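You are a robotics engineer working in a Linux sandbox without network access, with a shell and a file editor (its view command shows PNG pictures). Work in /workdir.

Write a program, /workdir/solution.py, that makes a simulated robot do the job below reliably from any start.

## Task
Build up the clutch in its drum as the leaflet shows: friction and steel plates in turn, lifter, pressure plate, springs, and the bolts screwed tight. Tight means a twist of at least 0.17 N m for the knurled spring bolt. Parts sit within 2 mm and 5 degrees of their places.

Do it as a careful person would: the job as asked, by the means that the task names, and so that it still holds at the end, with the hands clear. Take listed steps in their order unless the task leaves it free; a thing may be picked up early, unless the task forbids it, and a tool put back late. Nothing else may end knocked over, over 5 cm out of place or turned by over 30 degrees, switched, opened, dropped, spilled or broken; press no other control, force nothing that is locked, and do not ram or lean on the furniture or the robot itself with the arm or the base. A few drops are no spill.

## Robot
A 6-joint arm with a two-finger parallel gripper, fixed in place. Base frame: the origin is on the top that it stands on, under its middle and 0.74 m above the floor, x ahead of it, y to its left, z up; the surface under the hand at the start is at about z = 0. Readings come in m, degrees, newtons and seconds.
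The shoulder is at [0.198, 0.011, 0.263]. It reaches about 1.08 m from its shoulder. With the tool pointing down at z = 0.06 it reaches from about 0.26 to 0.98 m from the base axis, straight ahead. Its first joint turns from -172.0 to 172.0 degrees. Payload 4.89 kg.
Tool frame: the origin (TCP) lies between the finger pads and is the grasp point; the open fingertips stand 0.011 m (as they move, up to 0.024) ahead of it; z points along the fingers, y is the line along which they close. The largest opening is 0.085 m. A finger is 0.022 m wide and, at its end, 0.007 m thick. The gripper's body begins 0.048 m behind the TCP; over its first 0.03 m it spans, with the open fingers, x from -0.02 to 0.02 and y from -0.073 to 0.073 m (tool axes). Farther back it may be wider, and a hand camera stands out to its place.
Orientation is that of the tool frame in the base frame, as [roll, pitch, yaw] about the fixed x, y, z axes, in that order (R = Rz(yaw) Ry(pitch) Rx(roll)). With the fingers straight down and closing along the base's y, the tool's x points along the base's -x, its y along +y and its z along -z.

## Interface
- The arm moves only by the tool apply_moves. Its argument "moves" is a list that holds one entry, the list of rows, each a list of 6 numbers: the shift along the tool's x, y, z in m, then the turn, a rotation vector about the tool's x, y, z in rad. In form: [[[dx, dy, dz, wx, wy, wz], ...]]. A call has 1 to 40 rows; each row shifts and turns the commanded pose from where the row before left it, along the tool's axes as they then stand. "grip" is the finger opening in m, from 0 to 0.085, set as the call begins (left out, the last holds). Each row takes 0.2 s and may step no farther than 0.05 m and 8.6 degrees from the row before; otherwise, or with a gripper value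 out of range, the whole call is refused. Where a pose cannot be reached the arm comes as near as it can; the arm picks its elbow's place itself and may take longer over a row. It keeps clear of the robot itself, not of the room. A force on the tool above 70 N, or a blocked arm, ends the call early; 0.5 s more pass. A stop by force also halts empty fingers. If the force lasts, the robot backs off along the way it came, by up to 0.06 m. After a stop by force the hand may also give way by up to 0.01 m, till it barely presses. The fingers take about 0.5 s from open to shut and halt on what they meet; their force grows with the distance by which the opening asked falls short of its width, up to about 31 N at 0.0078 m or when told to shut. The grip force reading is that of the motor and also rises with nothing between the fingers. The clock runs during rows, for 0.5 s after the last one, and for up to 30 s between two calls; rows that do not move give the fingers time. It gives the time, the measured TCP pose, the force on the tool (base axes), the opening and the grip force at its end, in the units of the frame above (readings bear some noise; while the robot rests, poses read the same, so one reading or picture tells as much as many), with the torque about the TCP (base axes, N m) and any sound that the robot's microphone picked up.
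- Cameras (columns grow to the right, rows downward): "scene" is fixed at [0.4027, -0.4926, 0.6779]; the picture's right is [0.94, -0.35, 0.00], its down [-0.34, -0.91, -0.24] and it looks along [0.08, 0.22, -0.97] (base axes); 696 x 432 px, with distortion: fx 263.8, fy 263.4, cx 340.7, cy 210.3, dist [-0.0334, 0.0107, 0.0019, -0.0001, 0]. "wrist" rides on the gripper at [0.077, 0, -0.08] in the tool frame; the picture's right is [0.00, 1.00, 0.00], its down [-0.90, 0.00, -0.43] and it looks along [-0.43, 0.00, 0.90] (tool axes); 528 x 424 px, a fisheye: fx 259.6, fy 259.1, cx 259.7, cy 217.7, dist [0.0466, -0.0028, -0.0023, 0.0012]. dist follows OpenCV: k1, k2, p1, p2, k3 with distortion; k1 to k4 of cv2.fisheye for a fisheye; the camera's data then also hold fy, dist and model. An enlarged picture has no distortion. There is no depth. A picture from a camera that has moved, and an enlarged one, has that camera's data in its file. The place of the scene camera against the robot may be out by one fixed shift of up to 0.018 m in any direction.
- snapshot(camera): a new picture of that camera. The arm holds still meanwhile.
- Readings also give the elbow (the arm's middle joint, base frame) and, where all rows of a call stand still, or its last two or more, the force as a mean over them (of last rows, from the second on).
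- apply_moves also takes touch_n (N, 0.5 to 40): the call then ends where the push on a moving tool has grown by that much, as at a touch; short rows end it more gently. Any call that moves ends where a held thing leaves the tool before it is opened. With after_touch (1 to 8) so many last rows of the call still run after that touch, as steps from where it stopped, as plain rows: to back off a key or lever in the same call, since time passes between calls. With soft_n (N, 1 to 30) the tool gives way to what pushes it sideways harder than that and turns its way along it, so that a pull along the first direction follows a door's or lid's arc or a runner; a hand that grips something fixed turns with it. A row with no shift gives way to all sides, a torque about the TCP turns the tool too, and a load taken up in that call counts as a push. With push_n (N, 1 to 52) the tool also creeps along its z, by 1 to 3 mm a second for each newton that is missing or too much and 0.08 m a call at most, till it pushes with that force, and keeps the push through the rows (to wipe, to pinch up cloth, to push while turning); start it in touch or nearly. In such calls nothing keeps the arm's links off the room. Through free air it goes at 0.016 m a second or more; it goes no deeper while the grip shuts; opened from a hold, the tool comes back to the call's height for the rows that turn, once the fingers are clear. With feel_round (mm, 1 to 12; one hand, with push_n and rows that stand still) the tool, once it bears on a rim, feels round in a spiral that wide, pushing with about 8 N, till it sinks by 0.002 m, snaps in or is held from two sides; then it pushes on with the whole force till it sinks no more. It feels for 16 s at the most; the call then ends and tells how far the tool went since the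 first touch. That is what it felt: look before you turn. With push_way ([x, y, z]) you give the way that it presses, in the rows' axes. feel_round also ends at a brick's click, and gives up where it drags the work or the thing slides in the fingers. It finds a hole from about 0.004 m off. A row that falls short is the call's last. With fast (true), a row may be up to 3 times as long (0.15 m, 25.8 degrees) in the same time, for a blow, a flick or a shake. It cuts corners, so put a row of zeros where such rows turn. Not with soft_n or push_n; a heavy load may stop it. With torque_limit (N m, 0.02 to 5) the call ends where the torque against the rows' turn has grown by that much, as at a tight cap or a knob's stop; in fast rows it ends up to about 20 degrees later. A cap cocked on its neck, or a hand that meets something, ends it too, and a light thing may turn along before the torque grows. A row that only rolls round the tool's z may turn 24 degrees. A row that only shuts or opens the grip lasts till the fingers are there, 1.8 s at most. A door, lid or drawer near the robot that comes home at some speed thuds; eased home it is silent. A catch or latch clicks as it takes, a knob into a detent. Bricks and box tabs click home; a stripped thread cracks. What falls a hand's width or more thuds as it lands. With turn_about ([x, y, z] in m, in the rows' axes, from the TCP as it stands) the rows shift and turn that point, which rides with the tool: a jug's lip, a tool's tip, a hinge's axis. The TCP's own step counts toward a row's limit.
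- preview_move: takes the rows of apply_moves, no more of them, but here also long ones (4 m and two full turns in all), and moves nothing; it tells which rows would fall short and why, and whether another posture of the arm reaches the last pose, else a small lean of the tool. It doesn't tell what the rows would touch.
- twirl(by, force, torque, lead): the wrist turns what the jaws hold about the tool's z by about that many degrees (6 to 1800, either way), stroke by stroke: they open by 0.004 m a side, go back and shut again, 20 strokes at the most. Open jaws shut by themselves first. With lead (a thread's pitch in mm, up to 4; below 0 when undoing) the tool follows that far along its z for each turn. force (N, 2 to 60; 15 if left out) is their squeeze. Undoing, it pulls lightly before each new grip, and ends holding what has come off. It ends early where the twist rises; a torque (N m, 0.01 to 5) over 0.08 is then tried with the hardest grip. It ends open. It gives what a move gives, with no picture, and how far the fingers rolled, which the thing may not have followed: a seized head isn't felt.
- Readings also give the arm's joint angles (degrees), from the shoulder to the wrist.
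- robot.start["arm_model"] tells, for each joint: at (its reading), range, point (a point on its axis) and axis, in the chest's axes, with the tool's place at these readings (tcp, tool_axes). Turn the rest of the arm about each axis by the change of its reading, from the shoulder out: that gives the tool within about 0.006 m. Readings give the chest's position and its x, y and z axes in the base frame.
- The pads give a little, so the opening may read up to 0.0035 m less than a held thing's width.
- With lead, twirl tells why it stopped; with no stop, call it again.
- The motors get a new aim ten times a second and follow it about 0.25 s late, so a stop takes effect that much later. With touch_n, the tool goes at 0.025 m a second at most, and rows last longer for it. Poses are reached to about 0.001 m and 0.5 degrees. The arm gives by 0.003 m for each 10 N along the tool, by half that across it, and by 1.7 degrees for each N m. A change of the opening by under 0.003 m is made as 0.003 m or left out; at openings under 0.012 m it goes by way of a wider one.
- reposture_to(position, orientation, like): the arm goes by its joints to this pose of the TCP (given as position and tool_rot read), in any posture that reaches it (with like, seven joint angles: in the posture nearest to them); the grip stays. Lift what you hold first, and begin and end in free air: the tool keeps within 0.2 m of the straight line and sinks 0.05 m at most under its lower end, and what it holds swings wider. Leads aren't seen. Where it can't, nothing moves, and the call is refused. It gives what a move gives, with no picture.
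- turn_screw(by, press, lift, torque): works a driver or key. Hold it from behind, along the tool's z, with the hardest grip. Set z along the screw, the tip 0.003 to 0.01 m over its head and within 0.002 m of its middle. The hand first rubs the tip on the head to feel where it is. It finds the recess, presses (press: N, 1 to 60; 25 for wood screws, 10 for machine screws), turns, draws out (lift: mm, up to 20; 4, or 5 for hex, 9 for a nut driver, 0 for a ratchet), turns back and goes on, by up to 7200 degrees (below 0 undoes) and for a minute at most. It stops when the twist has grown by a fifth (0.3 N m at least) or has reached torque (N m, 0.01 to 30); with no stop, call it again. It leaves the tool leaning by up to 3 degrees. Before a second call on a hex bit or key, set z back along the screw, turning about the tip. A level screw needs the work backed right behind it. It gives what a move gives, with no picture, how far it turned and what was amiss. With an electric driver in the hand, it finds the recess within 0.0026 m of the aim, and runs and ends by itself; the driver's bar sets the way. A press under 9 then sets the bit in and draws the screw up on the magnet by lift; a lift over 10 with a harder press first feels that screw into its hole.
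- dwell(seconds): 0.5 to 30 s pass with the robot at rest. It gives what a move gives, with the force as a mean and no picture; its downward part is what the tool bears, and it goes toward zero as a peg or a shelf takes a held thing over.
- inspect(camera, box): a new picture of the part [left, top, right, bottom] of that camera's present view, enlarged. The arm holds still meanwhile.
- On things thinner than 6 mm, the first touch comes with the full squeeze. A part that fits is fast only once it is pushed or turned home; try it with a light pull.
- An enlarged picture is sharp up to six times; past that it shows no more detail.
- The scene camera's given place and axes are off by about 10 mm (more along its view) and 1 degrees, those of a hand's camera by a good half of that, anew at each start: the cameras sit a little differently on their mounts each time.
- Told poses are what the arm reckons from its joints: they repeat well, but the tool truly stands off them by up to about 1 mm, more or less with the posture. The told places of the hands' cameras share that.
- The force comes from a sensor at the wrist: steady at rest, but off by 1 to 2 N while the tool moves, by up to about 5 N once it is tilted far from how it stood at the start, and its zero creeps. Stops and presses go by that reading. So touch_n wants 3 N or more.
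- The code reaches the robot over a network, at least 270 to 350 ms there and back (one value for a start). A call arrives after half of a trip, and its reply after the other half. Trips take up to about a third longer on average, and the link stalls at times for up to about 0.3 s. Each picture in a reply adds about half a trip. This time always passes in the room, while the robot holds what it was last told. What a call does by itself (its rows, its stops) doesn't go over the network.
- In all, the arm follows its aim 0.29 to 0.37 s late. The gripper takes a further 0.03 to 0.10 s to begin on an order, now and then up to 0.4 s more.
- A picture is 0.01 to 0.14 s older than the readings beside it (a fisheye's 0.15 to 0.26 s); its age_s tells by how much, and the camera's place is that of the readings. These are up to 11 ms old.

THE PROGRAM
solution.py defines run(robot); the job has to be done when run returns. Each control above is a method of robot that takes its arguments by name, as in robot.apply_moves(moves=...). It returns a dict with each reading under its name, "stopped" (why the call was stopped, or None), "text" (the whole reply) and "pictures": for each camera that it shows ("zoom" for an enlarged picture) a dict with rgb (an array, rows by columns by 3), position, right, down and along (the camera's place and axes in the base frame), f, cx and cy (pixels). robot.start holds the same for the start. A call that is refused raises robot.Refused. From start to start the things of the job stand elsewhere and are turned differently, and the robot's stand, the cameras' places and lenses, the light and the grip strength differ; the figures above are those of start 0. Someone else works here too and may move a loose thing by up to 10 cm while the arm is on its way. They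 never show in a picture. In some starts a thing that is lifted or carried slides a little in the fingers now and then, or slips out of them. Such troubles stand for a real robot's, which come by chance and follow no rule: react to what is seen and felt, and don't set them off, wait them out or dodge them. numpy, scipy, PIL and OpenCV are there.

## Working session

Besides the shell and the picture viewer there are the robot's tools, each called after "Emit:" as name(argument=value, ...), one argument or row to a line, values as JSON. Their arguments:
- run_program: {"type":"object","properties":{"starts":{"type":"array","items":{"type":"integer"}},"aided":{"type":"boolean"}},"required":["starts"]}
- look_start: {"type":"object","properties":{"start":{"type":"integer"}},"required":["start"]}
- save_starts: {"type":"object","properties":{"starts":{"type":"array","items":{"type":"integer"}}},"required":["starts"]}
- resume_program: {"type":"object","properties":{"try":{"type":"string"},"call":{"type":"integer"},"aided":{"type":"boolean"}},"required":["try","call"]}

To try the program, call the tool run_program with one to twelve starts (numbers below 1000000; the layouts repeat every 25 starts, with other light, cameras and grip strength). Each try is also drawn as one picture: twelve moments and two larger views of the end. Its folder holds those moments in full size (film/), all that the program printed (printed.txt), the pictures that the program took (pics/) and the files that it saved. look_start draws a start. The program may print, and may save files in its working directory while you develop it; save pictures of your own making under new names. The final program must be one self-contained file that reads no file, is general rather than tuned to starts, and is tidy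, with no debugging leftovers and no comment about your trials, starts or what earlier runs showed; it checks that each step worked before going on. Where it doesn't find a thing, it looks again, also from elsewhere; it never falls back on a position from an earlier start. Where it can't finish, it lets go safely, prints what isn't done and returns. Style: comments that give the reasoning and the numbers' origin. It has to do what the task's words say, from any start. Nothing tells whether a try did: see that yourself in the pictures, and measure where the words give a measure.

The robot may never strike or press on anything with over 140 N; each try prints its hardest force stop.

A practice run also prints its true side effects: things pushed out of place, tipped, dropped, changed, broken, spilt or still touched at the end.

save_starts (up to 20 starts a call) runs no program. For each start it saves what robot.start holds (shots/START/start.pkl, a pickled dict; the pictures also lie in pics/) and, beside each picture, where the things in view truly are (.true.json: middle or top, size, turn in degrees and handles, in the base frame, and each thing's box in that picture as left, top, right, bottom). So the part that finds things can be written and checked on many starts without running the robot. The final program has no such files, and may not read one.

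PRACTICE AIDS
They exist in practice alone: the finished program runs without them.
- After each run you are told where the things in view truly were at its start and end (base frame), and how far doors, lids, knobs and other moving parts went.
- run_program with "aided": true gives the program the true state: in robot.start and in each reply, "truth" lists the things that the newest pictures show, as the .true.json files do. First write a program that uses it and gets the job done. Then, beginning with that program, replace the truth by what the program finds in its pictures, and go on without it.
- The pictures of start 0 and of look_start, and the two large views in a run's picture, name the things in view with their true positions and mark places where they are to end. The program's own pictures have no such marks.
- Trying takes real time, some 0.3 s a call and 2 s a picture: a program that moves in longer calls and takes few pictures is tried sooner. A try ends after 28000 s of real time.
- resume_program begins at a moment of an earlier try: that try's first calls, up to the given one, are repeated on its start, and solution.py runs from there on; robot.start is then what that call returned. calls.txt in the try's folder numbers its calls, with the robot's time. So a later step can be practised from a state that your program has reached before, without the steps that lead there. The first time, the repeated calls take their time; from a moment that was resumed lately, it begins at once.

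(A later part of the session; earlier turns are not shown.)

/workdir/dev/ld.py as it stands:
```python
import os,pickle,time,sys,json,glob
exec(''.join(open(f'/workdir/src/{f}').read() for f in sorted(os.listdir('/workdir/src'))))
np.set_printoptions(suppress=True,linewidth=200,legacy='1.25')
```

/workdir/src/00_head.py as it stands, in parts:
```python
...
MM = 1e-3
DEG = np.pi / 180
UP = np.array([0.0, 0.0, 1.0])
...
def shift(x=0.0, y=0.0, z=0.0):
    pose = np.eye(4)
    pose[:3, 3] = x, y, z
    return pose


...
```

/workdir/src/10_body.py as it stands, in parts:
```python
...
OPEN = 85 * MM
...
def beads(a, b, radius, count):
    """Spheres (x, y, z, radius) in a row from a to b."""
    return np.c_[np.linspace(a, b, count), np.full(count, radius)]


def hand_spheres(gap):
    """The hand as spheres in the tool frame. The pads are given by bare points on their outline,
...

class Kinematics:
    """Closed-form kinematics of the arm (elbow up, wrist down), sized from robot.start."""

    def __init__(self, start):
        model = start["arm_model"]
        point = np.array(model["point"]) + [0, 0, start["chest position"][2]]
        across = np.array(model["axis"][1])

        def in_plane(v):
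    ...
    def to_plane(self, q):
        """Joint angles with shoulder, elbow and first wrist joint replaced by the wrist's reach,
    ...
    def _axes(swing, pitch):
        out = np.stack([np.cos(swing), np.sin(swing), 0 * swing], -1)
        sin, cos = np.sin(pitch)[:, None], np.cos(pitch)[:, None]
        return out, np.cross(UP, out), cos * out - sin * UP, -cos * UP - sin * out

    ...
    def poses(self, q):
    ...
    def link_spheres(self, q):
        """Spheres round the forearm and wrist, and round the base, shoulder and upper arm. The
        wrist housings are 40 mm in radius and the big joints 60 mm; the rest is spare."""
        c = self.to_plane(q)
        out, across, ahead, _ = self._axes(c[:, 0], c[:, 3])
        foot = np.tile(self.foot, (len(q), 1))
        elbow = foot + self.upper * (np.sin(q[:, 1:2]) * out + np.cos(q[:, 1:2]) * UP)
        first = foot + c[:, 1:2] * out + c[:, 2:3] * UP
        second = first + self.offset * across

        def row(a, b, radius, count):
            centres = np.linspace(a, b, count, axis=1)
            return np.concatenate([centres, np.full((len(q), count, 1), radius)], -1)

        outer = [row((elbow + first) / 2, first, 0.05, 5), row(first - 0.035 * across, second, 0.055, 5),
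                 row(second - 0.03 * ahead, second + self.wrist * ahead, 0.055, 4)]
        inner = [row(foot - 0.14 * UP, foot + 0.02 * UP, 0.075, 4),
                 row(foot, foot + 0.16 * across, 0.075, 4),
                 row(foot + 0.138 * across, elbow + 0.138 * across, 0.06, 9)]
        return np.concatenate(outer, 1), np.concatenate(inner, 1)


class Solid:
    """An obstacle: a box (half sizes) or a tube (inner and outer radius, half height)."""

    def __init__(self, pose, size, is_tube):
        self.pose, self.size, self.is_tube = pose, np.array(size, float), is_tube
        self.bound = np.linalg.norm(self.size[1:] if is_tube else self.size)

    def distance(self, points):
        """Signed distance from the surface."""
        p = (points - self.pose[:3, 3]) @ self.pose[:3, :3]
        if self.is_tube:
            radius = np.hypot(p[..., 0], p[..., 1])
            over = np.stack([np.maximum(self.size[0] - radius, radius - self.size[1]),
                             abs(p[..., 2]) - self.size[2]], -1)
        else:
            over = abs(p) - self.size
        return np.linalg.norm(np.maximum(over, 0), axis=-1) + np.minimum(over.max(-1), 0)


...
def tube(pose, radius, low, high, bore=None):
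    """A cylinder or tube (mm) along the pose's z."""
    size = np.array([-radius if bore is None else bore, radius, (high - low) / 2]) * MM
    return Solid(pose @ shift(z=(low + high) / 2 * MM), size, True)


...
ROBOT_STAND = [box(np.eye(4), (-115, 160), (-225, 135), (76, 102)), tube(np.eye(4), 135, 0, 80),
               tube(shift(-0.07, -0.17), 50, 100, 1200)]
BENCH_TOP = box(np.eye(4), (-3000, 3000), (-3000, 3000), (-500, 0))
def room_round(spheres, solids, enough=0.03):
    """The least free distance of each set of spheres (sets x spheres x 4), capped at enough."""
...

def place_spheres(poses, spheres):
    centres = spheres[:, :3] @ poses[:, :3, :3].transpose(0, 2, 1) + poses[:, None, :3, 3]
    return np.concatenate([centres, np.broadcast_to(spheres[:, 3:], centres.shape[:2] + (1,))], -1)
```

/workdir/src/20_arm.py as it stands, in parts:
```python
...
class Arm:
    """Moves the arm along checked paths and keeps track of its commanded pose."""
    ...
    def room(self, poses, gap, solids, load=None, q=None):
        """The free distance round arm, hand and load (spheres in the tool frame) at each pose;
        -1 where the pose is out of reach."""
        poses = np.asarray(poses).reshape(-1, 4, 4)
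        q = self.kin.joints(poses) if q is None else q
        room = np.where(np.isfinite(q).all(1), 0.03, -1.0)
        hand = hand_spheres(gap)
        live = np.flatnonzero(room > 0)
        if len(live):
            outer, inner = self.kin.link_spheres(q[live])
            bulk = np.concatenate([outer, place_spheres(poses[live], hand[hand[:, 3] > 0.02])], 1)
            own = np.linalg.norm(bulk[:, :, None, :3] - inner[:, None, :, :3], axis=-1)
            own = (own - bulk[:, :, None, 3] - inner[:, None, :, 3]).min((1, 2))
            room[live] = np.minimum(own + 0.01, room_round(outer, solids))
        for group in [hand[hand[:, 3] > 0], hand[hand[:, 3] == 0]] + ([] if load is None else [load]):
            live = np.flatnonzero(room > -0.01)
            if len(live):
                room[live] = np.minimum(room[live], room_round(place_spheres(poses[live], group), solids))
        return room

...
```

```bash
cd /workdir; cat > dev/t2.py <<'EOF'
exec(open('dev/ld.py').read())
d=pickle.load(open('shots/8/start.pkl','rb'))
class R: start=d
a=Arm(R); kin=a.kin
ok,bad=pickle.load(open('dev/self.pkl','rb')); bad=np.array([b[0] for b in bad])
def feats(q):
    c=kin.to_plane(q); out,across,ahead,_=kin._axes(c[:,0],c[:,3]); P=kin.poses(q)
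    el=kin.foot+kin.upper*(np.sin(q[:,1:2])*out+np.cos(q[:,1:2])*UP); first=kin.foot+c[:,1:2]*out+c[:,2:3]*UP
    return el,first,across,P
el,first,ac,P=feats(bad); r=a.room(P,OPEN,ROBOT_STAND,q=bad)
print('bad with room>0',(r>0).sum(),'of',len(r),np.sort(r).round(3)[::5])
im=np.full((700,1400,3),255,np.uint8)
def px(p,k): return int(350+700*k+p[0]*900),int(350-p[1]*900)
e2,f2,ac2,P2=feats(ok)
for e,c in zip(e2,ac2): cv2.circle(im,px(e,0),1,(0,200,0),-1); cv2.circle(im,px(e+0.138*c,1),1,(0,200,0),-1)
for e,c,rr in zip(el,ac,r):
    if rr>0: cv2.circle(im,px(e,0),3,(0,0,255),-1); cv2.circle(im,px(e+0.138*c,1),3,(0,0,255),-1)
for k in (0,1): cv2.circle(im,px((-0.07,-0.17),k),45,(255,0,0),1); cv2.circle(im,px((0,0),k),3,(255,0,0),1)
cv2.imwrite('pics/g.png',im)
r2=a.room(P2,OPEN,ROBOT_STAND,q=ok); print('ok with room<0',(r2<0).sum(),len(r2),np.sort(r2)[:200:10].round(3))
EOF
python dev/t2.py
```

```text
bad with room>0 105 of 188 [-0.071 -0.056 -0.051 -0.042 -0.033 -0.03  -0.026 -0.021 -0.013 -0.011 -0.011 -0.01  -0.009 -0.006 -0.005 -0.003 -0.001  0.002  0.007  0.011  0.016  0.024  0.03   0.03   0.03   0.03   0.03   0.03
  0.03   0.03   0.03   0.03   0.03   0.03   0.03   0.03   0.03   0.03 ]
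ok with room<0 467 29132 [-0.07  -0.058 -0.051 -0.048 -0.044 -0.041 -0.038 -0.036 -0.033 -0.031 -0.029 -0.027 -0.025 -0.024 -0.022 -0.021 -0.02  -0.019 -0.018 -0.017]
```

View /workdir/pics/g.png

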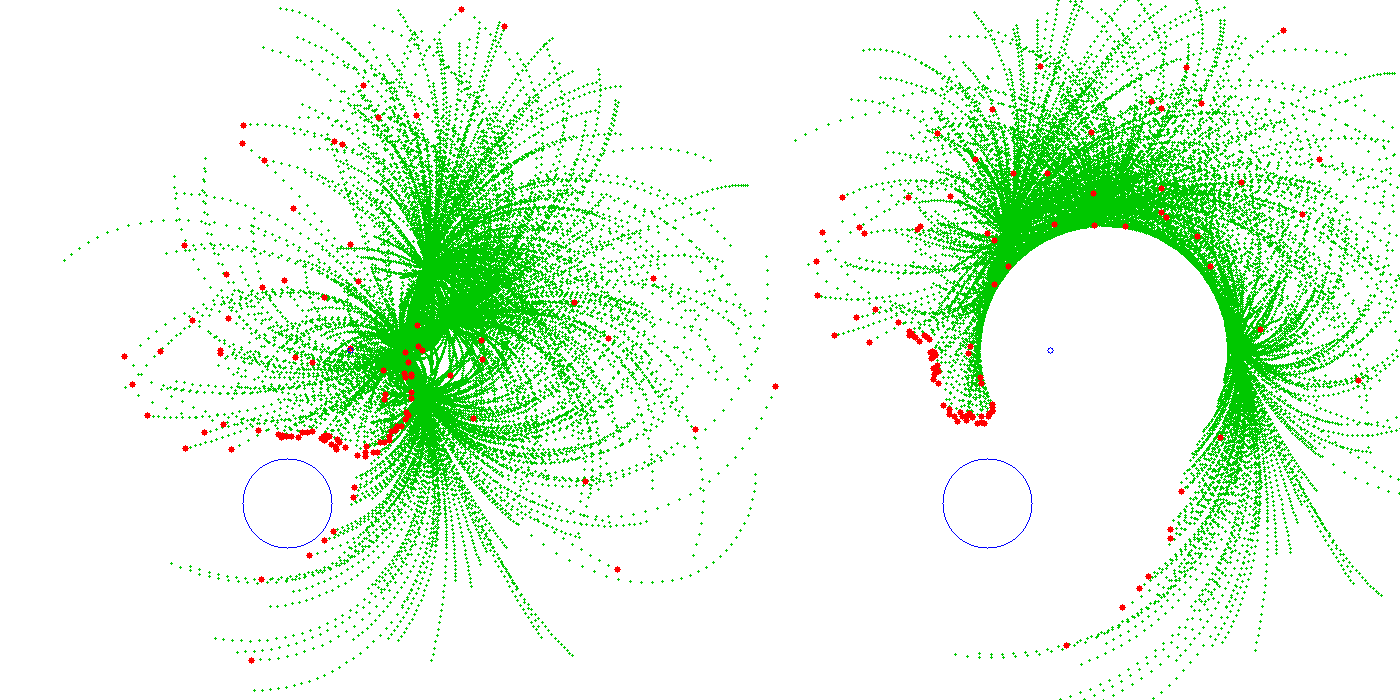

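```bash
cd /workdir; python - <<'EOF'
s=open('src/10_body.py').read()
s=s.replace('''        """Spheres round the forearm and wrist, and round the base, shoulder and upper arm. The
        wrist housings are 40 mm in radius and the big joints 60 mm; the rest is spare."""''','''        """Spheres round the wrist with half the forearm, round the elbow with the upper arm, and
        round the base and shoulder. The wrist housings are 40 mm in radius and the big joints
        60 mm; the rest is spare."""''')
a=s.index('        outer = [row((elbow'); b=s.index('class Solid')
s=s[:a]+'''        side = 0.138 * across
        groups = ([row((elbow + first) / 2, first, 0.05, 5), row(first - 0.035 * across, second, 0.055, 5),
                   row(second - 0.03 * ahead, second + self.wrist * ahead, 0.055, 4)],
                  [row(foot + side, elbow + side, 0.06, 9), row(elbow, elbow + 1.15 * side, 0.07, 4)],
                  [row(foot - 0.14 * UP, foot + 0.02 * UP, 0.075, 4), row(foot, foot + 1.15 * side, 0.075, 4)])
        return [np.concatenate(group, 1) for group in groups]


'''+s[b:]
s=s.replace("tube(shift(-0.07, -0.17), 50, 100, 1200)","tube(shift(-0.07, -0.17), 35, 100, 1200)")
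open('src/10_body.py','w').write(s)
s=open('src/20_arm.py').read()
s=s.replace('''            outer, inner = self.kin.link_spheres(q[live])
''','''            outer, upper, base = self.kin.link_spheres(q[live])
            inner = np.concatenate([upper, base], 1)
''').replace("room_round(outer, solids))","room_round(np.concatenate([outer, upper], 1), solids))")
open('src/20_arm.py','w').write(s)
EOF
cat >> dev/t2.py <<'EOF'
h=hand_spheres(OPEN)
for q,T,rr in zip(bad,P,r):
    if rr>0.002:
        o,u,b=kin.link_spheres(q[None]); H=place_spheres(T[None],h)
        def dist(A,B): return (np.linalg.norm(A[0,:,None,:3]-B[0,None,:,:3],axis=-1)-A[0,:,None,3]-B[0,None,:,3]).min()
        print((q/DEG).round(),T[:3,3].round(2),'room %.3f hand-stand %.3f outer-stand %.3f upper-stand %.3f hand-base %.3f hand-upper %.3f outer-base %.3f outer-upper %.3f cam-fore %.3f'%(rr,room_round(H,ROBOT_STAND,.2)[0],room_round(o,ROBOT_STAND,.2)[0],room_round(u,ROBOT_STAND,.2)[0],dist(H,b),dist(H,u),dist(o,b),dist(o,u),dist(H[:,-6:],o[:,:5])))
EOF
python dev/t2.py
```

```text
bad with room>0 52 of 188 [-0.056 -0.043 -0.04  -0.034 -0.032 -0.03  -0.028 -0.025 -0.024 -0.023 -0.021 -0.02  -0.018 -0.016 -0.015 -0.015 -0.013 -0.012 -0.011 -0.011 -0.01  -0.009 -0.008 -0.006 -0.005 -0.005 -0.003 -0.001
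  0.004  0.009  0.016  0.024  0.03   0.03   0.03   0.03   0.03   0.03 ]
ok with room<0 657 29132 [-0.055 -0.043 -0.039 -0.036 -0.033 -0.032 -0.029 -0.027 -0.026 -0.024 -0.023 -0.022 -0.022 -0.021 -0.02  -0.02  -0.019 -0.018 -0.018 -0.017]
[ 73.  62.  68.  -5. 116. -78.] [0.17 0.44 0.29] room 0.030 hand-stand 0.200 outer-stand 0.200 upper-stand 0.101 hand-base 0.334 hand-upper 0.085 outer-base 0.403 outer-upper 0.076 cam-fore -0.004
[  46.   -4.  141.   83.   91. -102.] [0.04 0.16 0.18] room 0.030 hand-stand 0.050 outer-stand 0.200 upper-stand 0.077 hand-base 0.004 hand-upper 0.018 outer-base 0.129 outer-upper 0.075 cam-fore 0.114
[ 22. -31. 151.  96.  85.  59.] [0.11 0.19 0.17] room 0.008 hand-stand 0.071 outer-stand 0.090 upper-stand 0.008 hand-base -0.003 hand-upper 0.011 outer-base 0.064 outer-upper 0.059 cam-fore 0.135
[ 67.  -7. 143.  84. 120. -57.] [0.09 0.11 0.2 ] room 0.030 hand-stand 0.057 outer-stand 0.200 upper-stand 0.048 hand-base 0.002 hand-upper 0.046 outer-base 0.118 outer-upper 0.072 cam-fore 0.030
[  8. -14. 143.  83. 108.  99.] [0.15 0.07 0.2 ] room 0.030 hand-stand 0.053 outer-stand 0.166 upper-stand 0.053 hand-base -0.008 hand-upper 0.024 outer-base 0.113 outer-upper 0.071 cam-fore 0.080
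[ 68.  -8. 142.  78. 128. 117.] [0.12 0.11 0.22] room 0.030 hand-stand 0.078 outer-stand 0.200 upper-stand 0.042 hand-base -0.000 hand-upper 0.066 outer-base 0.123 outer-upper 0.073 cam-fore 0.043
[  16.   43.  125.   98.  148. -139.] [0.35 0.01 0.05] room 0.030 hand-stand 0.156 outer-stand 0.199 upper-stand 0.101 hand-base 0.203 hand-upper 0.272 outer-base 0.219 outer-upper 0.076 cam-fore 0.043
[ 16.  28. 135.  72.  89.  71.] [0.09 0.15 0.17] room 0.028 hand-stand 0.028 outer-stand 0.141 upper-stand 0.101 hand-base 0.005 hand-upper 0.016 outer-base 0.171 outer-upper 0.076 cam-fore 0.123
[  1. -47. 142.  78. 117. -45.] [0.17 0.03 0.29] room 0.030 hand-stand 0.163 outer-stand 0.083 upper-stand 0.101 hand-base -0.008 hand-upper 0.030 outer-base 0.118 outer-upper 0.074 cam-fore 0.035
[ 87.  38. 148. 162. 147.  52.] [0.14 0.26 0.05] room 0.030 hand-stand 0.054 outer-stand 0.081 upper-stand 0.082 hand-base 0.123 hand-upper 0.197 outer-base 0.070 outer-upper 0.063 cam-fore 0.055
[ 61.   4. 142.  80. 121.  82.] [0.1  0.09 0.19] room 0.028 hand-stand 0.028 outer-stand 0.196 upper-stand 0.101 hand-base -0.004 hand-upper 0.057 outer-base 0.128 outer-upper 0.074 cam-fore 0.067
[ -7.  12. 135. 161. 159. -76.] [ 0.47 -0.14  0.29] room 0.030 hand-stand 0.200 outer-stand 0.200 upper-stand 0.101 hand-base 0.268 hand-upper 0.259 outer-base 0.158 outer-upper 0.076 cam-fore 0.010
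[   4.  -16.  135.   62.  116. -124.] [0.15 0.04 0.28] room 0.030 hand-stand 0.127 outer-stand 0.166 upper-stand 0.057 hand-base 0.003 hand-upper 0.067 outer-base 0.158 outer-upper 0.076 cam-fore 0.100
[ 92.  -4. 154. 115. 106. -94.] [-0.01  0.12  0.1 ] room 0.009 hand-stand 0.009 outer-stand 0.165 upper-stand 0.037 hand-base 0.015 hand-upper 0.062 outer-base 0.049 outer-upper 0.037 cam-fore 0.081
[-45.  15. 145.  73.  68. -70.] [0.24 0.14 0.19] room 0.004 hand-stand 0.064 outer-stand 0.148 upper-stand 0.101 hand-base -0.006 hand-upper 0.010 outer-base 0.114 outer-upper 0.069 cam-fore 0.136
[-23. -30. 152.  96. 112.  56.] [ 0.18 -0.    0.18] room 0.010 hand-stand 0.066 outer-stand 0.123 upper-stand 0.101 hand-base -0.001 hand-upper 0.014 outer-base 0.056 outer-upper 0.053 cam-fore 0.096
[  0. -29. 152.  99.  94. -78.] [0.18 0.12 0.16] room 0.030 hand-stand 0.061 outer-stand 0.107 upper-stand 0.079 hand-base -0.001 hand-upper 0.012 outer-base 0.057 outer-upper 0.053 cam-fore 0.091
[-15.  52. 155. 237. 111.  56.] [ 0.42 -0.05  0.03] room 0.030 hand-stand 0.158 outer-stand 0.030 upper-stand 0.101 hand-base 0.112 hand-upper 0.050 outer-base 0.029 outer-upper 0.049 cam-fore 0.091
[ 14. -44. 135.  72.  88.  40.] [0.13 0.17 0.3 ] room 0.030 hand-stand 0.188 outer-stand 0.065 upper-stand 0.078 hand-base 0.004 hand-upper 0.022 outer-base 0.156 outer-upper 0.076 cam-fore 0.141
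[-24. -24. 139.  74. 108.  -7.] [0.18 0.01 0.24] room 0.030 hand-stand 0.122 outer-stand 0.130 upper-stand 0.101 hand-base 0.004 hand-upper 0.027 outer-base 0.134 outer-upper 0.076 cam-fore 0.080
[ 22. -34. 142.  74. 133. 140.] [0.18 0.02 0.29] room 0.016 hand-stand 0.168 outer-stand 0.085 upper-stand 0.016 hand-base -0.003 hand-upper 0.067 outer-base 0.120 outer-upper 0.074 cam-fore 0.034
[  93.   -4.  136.  128.  147. -137.] [0.11 0.36 0.29] room 0.030 hand-stand 0.200 outer-stand 0.200 upper-stand 0.030 hand-base 0.227 hand-upper 0.259 outer-base 0.156 outer-upper 0.076 cam-fore 0.046
[  7.  12. 144.  85.  90.  62.] [0.1  0.14 0.15] room 0.016 hand-stand 0.016 outer-stand 0.153 upper-stand 0.101 hand-base -0.005 hand-upper 0.015 outer-base 0.117 outer-upper 0.070 cam-fore 0.126
[-10. -28. 151.  93.  65.  64.] [0.2  0.22 0.18] room 0.030 hand-stand 0.103 outer-stand 0.115 upper-stand 0.101 hand-base -0.008 hand-upper 0.016 outer-base 0.059 outer-upper 0.057 cam-fore 0.162
[  24.  -39.  134.   65.   98. -156.] [0.1  0.13 0.3 ] room 0.023 hand-stand 0.173 outer-stand 0.070 upper-stand 0.023 hand-base 0.002 hand-upper 0.029 outer-base 0.160 outer-upper 0.076 cam-fore 0.120
[-29.   8. 149.  90.  73. -55.] [0.19 0.16 0.14] room 0.007 hand-stand 0.010 outer-stand 0.168 upper-stand 0.101 hand-base -0.003 hand-upper 0.014 outer-base 0.083 outer-upper 0.061 cam-fore 0.125
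[  -8.  -34.  149.   98.   87. -100.] [0.22 0.13 0.19] room 0.030 hand-stand 0.089 outer-stand 0.107 upper-stand 0.101 hand-base 0.004 hand-upper 0.017 outer-base 0.074 outer-upper 0.061 cam-fore 0.120
[ 11.   2. 140.  82.  81.  83.] [0.12 0.19 0.17] room 0.030 hand-stand 0.054 outer-stand 0.200 upper-stand 0.101 hand-base 0.004 hand-upper 0.022 outer-base 0.135 outer-upper 0.076 cam-fore 0.129
[-30. -21. 141.  63.  69. 125.] [0.21 0.17 0.26] room 0.023 hand-stand 0.117 outer-stand 0.132 upper-stand 0.101 hand-base -0.005 hand-upper 0.022 outer-base 0.123 outer-upper 0.074 cam-fore 0.142
[ -2.  -8. 149.  90. 124.  48.] [ 0.16 -0.    0.18] room 0.007 hand-stand 0.026 outer-stand 0.172 upper-stand 0.081 hand-base -0.003 hand-upper 0.018 outer-base 0.083 outer-upper 0.062 cam-fore 0.084
[ -52.  -43.  154.  103.   76. -115.] [0.3  0.01 0.19] room 0.030 hand-stand 0.118 outer-stand 0.083 upper-stand 0.101 hand-base 0.000 hand-upper 0.018 outer-base 0.039 outer-upper 0.039 cam-fore 0.152
[   7.  -46.  151.   90.   95. -142.] [0.15 0.13 0.2 ] room 0.017 hand-stand 0.081 outer-stand 0.071 upper-stand 0.101 hand-base -0.011 hand-upper 0.021 outer-base 0.061 outer-upper 0.059 cam-fore 0.133
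[-73. -34. 150.  94. 102.  80.] [ 0.18 -0.09  0.19] room 0.030 hand-stand 0.064 outer-stand 0.049 upper-stand 0.104 hand-base -0.009 hand-upper 0.019 outer-base 0.070 outer-upper 0.060 cam-fore 0.097
[  3.  32. 113.  56. 160. -85.] [ 0.44 -0.07  0.2 ] room 0.030 hand-stand 0.200 outer-stand 0.200 upper-stand 0.101 hand-base 0.269 hand-upper 0.282 outer-base 0.259 outer-upper 0.076 cam-fore 0.023
[-95.  12. 135.  66.  74.   1.] [ 0.25 -0.1   0.21] room 0.030 hand-stand 0.078 outer-stand 0.030 upper-stand 0.044 hand-base -0.002 hand-upper 0.015 outer-base 0.164 outer-upper 0.076 cam-fore 0.144
[-116.   65.  107.   67.  123.  119.] [-0.03 -0.2   0.01] room 0.008 hand-stand 0.008 outer-stand 0.107 upper-stand 0.074 hand-base 0.137 hand-upper 0.225 outer-base 0.287 outer-upper 0.076 cam-fore 0.051
[-63. -18. 148.  95. 100.  85.] [ 0.19 -0.06  0.16] room 0.030 hand-stand 0.046 outer-stand 0.085 upper-stand 0.103 hand-base -0.001 hand-upper 0.022 outer-base 0.083 outer-upper 0.062 cam-fore 0.098
[-112.   16.  101.   81.   80.  -25.] [ 0.08 -0.44  0.24] room 0.003 hand-stand 0.200 outer-stand 0.017 upper-stand 0.003 hand-base 0.307 hand-upper 0.271 outer-base 0.292 outer-upper 0.076 cam-fore 0.119
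[-46.  53. 155. 249.  87. 135.] [ 0.44 -0.18  0.05] room 0.015 hand-stand 0.160 outer-stand 0.015 upper-stand 0.101 hand-base 0.093 hand-upper 0.025 outer-base 0.026 outer-upper 0.044 cam-fore 0.114
[-56. -12. 146.  81.  99.  56.] [0.18 0.   0.18] room 0.013 hand-stand 0.053 outer-stand 0.118 upper-stand 0.102 hand-base -0.022 hand-upper 0.017 outer-base 0.098 outer-upper 0.066 cam-fore 0.115
[-71. -35. 145.  82. 100. -16.] [ 0.18 -0.07  0.22] room 0.024 hand-stand 0.106 outer-stand 0.052 upper-stand 0.104 hand-base 0.009 hand-upper 0.027 outer-base 0.102 outer-upper 0.069 cam-fore 0.088
[  0. -39. 142.  82. 118. -73.] [0.19 0.02 0.27] room 0.030 hand-stand 0.158 outer-stand 0.092 upper-stand 0.101 hand-base 0.003 hand-upper 0.049 outer-base 0.116 outer-upper 0.073 cam-fore 0.042
[-81. -44. 154. 101.  99.  73.] [ 0.17 -0.12  0.18] room 0.030 hand-stand 0.068 outer-stand 0.051 upper-stand 0.105 hand-base -0.005 hand-upper 0.021 outer-base 0.039 outer-upper 0.040 cam-fore 0.105
[ -84.  -38.  151.   98.  101. -101.] [ 0.16 -0.13  0.19] room 0.030 hand-stand 0.066 outer-stand 0.035 upper-stand 0.105 hand-base -0.002 hand-upper 0.024 outer-base 0.062 outer-upper 0.058 cam-fore 0.097
[-25. -40. 150.  99.  78.  69.] [0.27 0.1  0.2 ] room 0.030 hand-stand 0.108 outer-stand 0.124 upper-stand 0.101 hand-base 0.002 hand-upper 0.019 outer-base 0.065 outer-upper 0.059 cam-fore 0.140
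[-52. -28. 148.  76. 141.  41.] [ 0.08 -0.12  0.26] room 0.003 hand-stand 0.094 outer-stand 0.103 upper-stand 0.101 hand-base -0.007 hand-upper 0.039 outer-base 0.083 outer-upper 0.063 cam-fore 0.068
[  -6.   77.   97.   21.  145. -120.] [ 0.35 -0.09  0.05] room 0.030 hand-stand 0.142 outer-stand 0.200 upper-stand 0.101 hand-base 0.179 hand-upper 0.232 outer-base 0.308 outer-upper 0.076 cam-fore 0.044
[-100.  -64.  147.   83.   60. -141.] [ 0.29 -0.15  0.29] room 0.030 hand-stand 0.154 outer-stand 0.105 upper-stand 0.105 hand-base -0.008 hand-upper 0.018 outer-base 0.085 outer-upper 0.065 cam-fore 0.177
[-34. -14. 146.  85. 109.  33.] [ 0.16 -0.    0.18] room 0.010 hand-stand 0.049 outer-stand 0.135 upper-stand 0.101 hand-base -0.008 hand-upper 0.013 outer-base 0.097 outer-upper 0.066 cam-fore 0.114
[  -2.    3.  134.   66.   92. -131.] [0.16 0.12 0.23] room 0.030 hand-stand 0.081 outer-stand 0.200 upper-stand 0.101 hand-base -0.002 hand-upper 0.021 outer-base 0.170 outer-upper 0.076 cam-fore 0.140
```

```bash
cd /workdir; python - <<'EOF'
s=open('src/20_arm.py').read()
a=s.index('            outer, upper, base = self'); b=s.index('        for group in [hand[')
s=s[:a]+'''            outer, upper, base = self.kin.link_spheres(q[live])
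            inner = np.concatenate([upper, base], 1)
            bulk = place_spheres(poses[live], HAND_BULK)
            room[live] = np.min([room_between(bulk, inner), room_between(outer[:, 4::2], inner) - 0.015,
                                 room_between(bulk[:, -1:], outer[:, :8]) + 0.012,
                                 room_round(np.concatenate([outer, upper], 1), solids)], 0)
'''+s[b:]
open('src/20_arm.py','w').write(s)
s=open('src/10_body.py').read()
s=s.replace('''class Kinematics:''','''# A rough hand (fingers, body, camera last), with the berth that the robot keeps from itself.
HAND_BULK = np.vstack([beads((0, -35, -10), (0, 35, -10), 36, 2), beads((0, -45, -60), (0, 45, -60), 42, 2),
                       beads((-8, 0, -100), (0, 0, -220), 58, 3), [80, 0, -97, 34]]) * MM


class Kinematics:''')
s=s.replace('''def place_spheres''','''def room_between(these, those):
    far = np.linalg.norm(these[:, :, None, :3] - those[:, None, :, :3], axis=-1)
    return (far - these[:, :, None, 3] - those[:, None, :, 3]).min((1, 2))


def place_spheres''')
open('src/10_body.py','w').write(s)
EOF
python dev/t2.py
```

```text
bad with room>0 14 of 188 [-0.056 -0.043 -0.04  -0.034 -0.032 -0.031 -0.029 -0.027 -0.024 -0.023 -0.023 -0.021 -0.019 -0.018 -0.017 -0.016 -0.015 -0.015 -0.013 -0.013 -0.012 -0.012 -0.011 -0.011 -0.01  -0.009 -0.009 -0.008
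 -0.007 -0.006 -0.006 -0.005 -0.005 -0.004 -0.002  0.002  0.008  0.03 ]
ok with room<0 814 29132 [-0.055 -0.043 -0.039 -0.036 -0.034 -0.032 -0.03  -0.028 -0.027 -0.025 -0.024 -0.023 -0.023 -0.022 -0.021 -0.021 -0.02  -0.02  -0.019 -0.018]
[  16.   43.  125.   98.  148. -139.] [0.35 0.01 0.05] room 0.030 hand-stand 0.156 outer-stand 0.199 upper-stand 0.101 hand-base 0.203 hand-upper 0.272 outer-base 0.219 outer-upper 0.076 cam-fore 0.043
[ 87.  38. 148. 162. 147.  52.] [0.14 0.26 0.05] room 0.030 hand-stand 0.054 outer-stand 0.081 upper-stand 0.082 hand-base 0.123 hand-upper 0.197 outer-base 0.070 outer-upper 0.063 cam-fore 0.055
[ -7.  12. 135. 161. 159. -76.] [ 0.47 -0.14  0.29] room 0.006 hand-stand 0.200 outer-stand 0.200 upper-stand 0.101 hand-base 0.268 hand-upper 0.259 outer-base 0.158 outer-upper 0.076 cam-fore 0.010
[ 92.  -4. 154. 115. 106. -94.] [-0.01  0.12  0.1 ] room 0.006 hand-stand 0.009 outer-stand 0.165 upper-stand 0.037 hand-base 0.015 hand-upper 0.062 outer-base 0.049 outer-upper 0.037 cam-fore 0.081
[-15.  52. 155. 237. 111.  56.] [ 0.42 -0.05  0.03] room 0.014 hand-stand 0.158 outer-stand 0.030 upper-stand 0.101 hand-base 0.112 hand-upper 0.050 outer-base 0.029 outer-upper 0.049 cam-fore 0.091
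[  93.   -4.  136.  128.  147. -137.] [0.11 0.36 0.29] room 0.030 hand-stand 0.200 outer-stand 0.200 upper-stand 0.030 hand-base 0.227 hand-upper 0.259 outer-base 0.156 outer-upper 0.076 cam-fore 0.046
[  3.  32. 113.  56. 160. -85.] [ 0.44 -0.07  0.2 ] room 0.020 hand-stand 0.200 outer-stand 0.200 upper-stand 0.101 hand-base 0.269 hand-upper 0.282 outer-base 0.259 outer-upper 0.076 cam-fore 0.023
[-116.   65.  107.   67.  123.  119.] [-0.03 -0.2   0.01] room 0.008 hand-stand 0.008 outer-stand 0.107 upper-stand 0.074 hand-base 0.137 hand-upper 0.225 outer-base 0.287 outer-upper 0.076 cam-fore 0.051
[-112.   16.  101.   81.   80.  -25.] [ 0.08 -0.44  0.24] room 0.003 hand-stand 0.200 outer-stand 0.017 upper-stand 0.003 hand-base 0.307 hand-upper 0.271 outer-base 0.292 outer-upper 0.076 cam-fore 0.119
[-46.  53. 155. 249.  87. 135.] [ 0.44 -0.18  0.05] room 0.011 hand-stand 0.160 outer-stand 0.015 upper-stand 0.101 hand-base 0.093 hand-upper 0.025 outer-base 0.026 outer-upper 0.044 cam-fore 0.114
[  -6.   77.   97.   21.  145. -120.] [ 0.35 -0.09  0.05] room 0.030 hand-stand 0.142 outer-stand 0.200 upper-stand 0.101 hand-base 0.179 hand-upper 0.232 outer-base 0.308 outer-upper 0.076 cam-fore 0.044
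```

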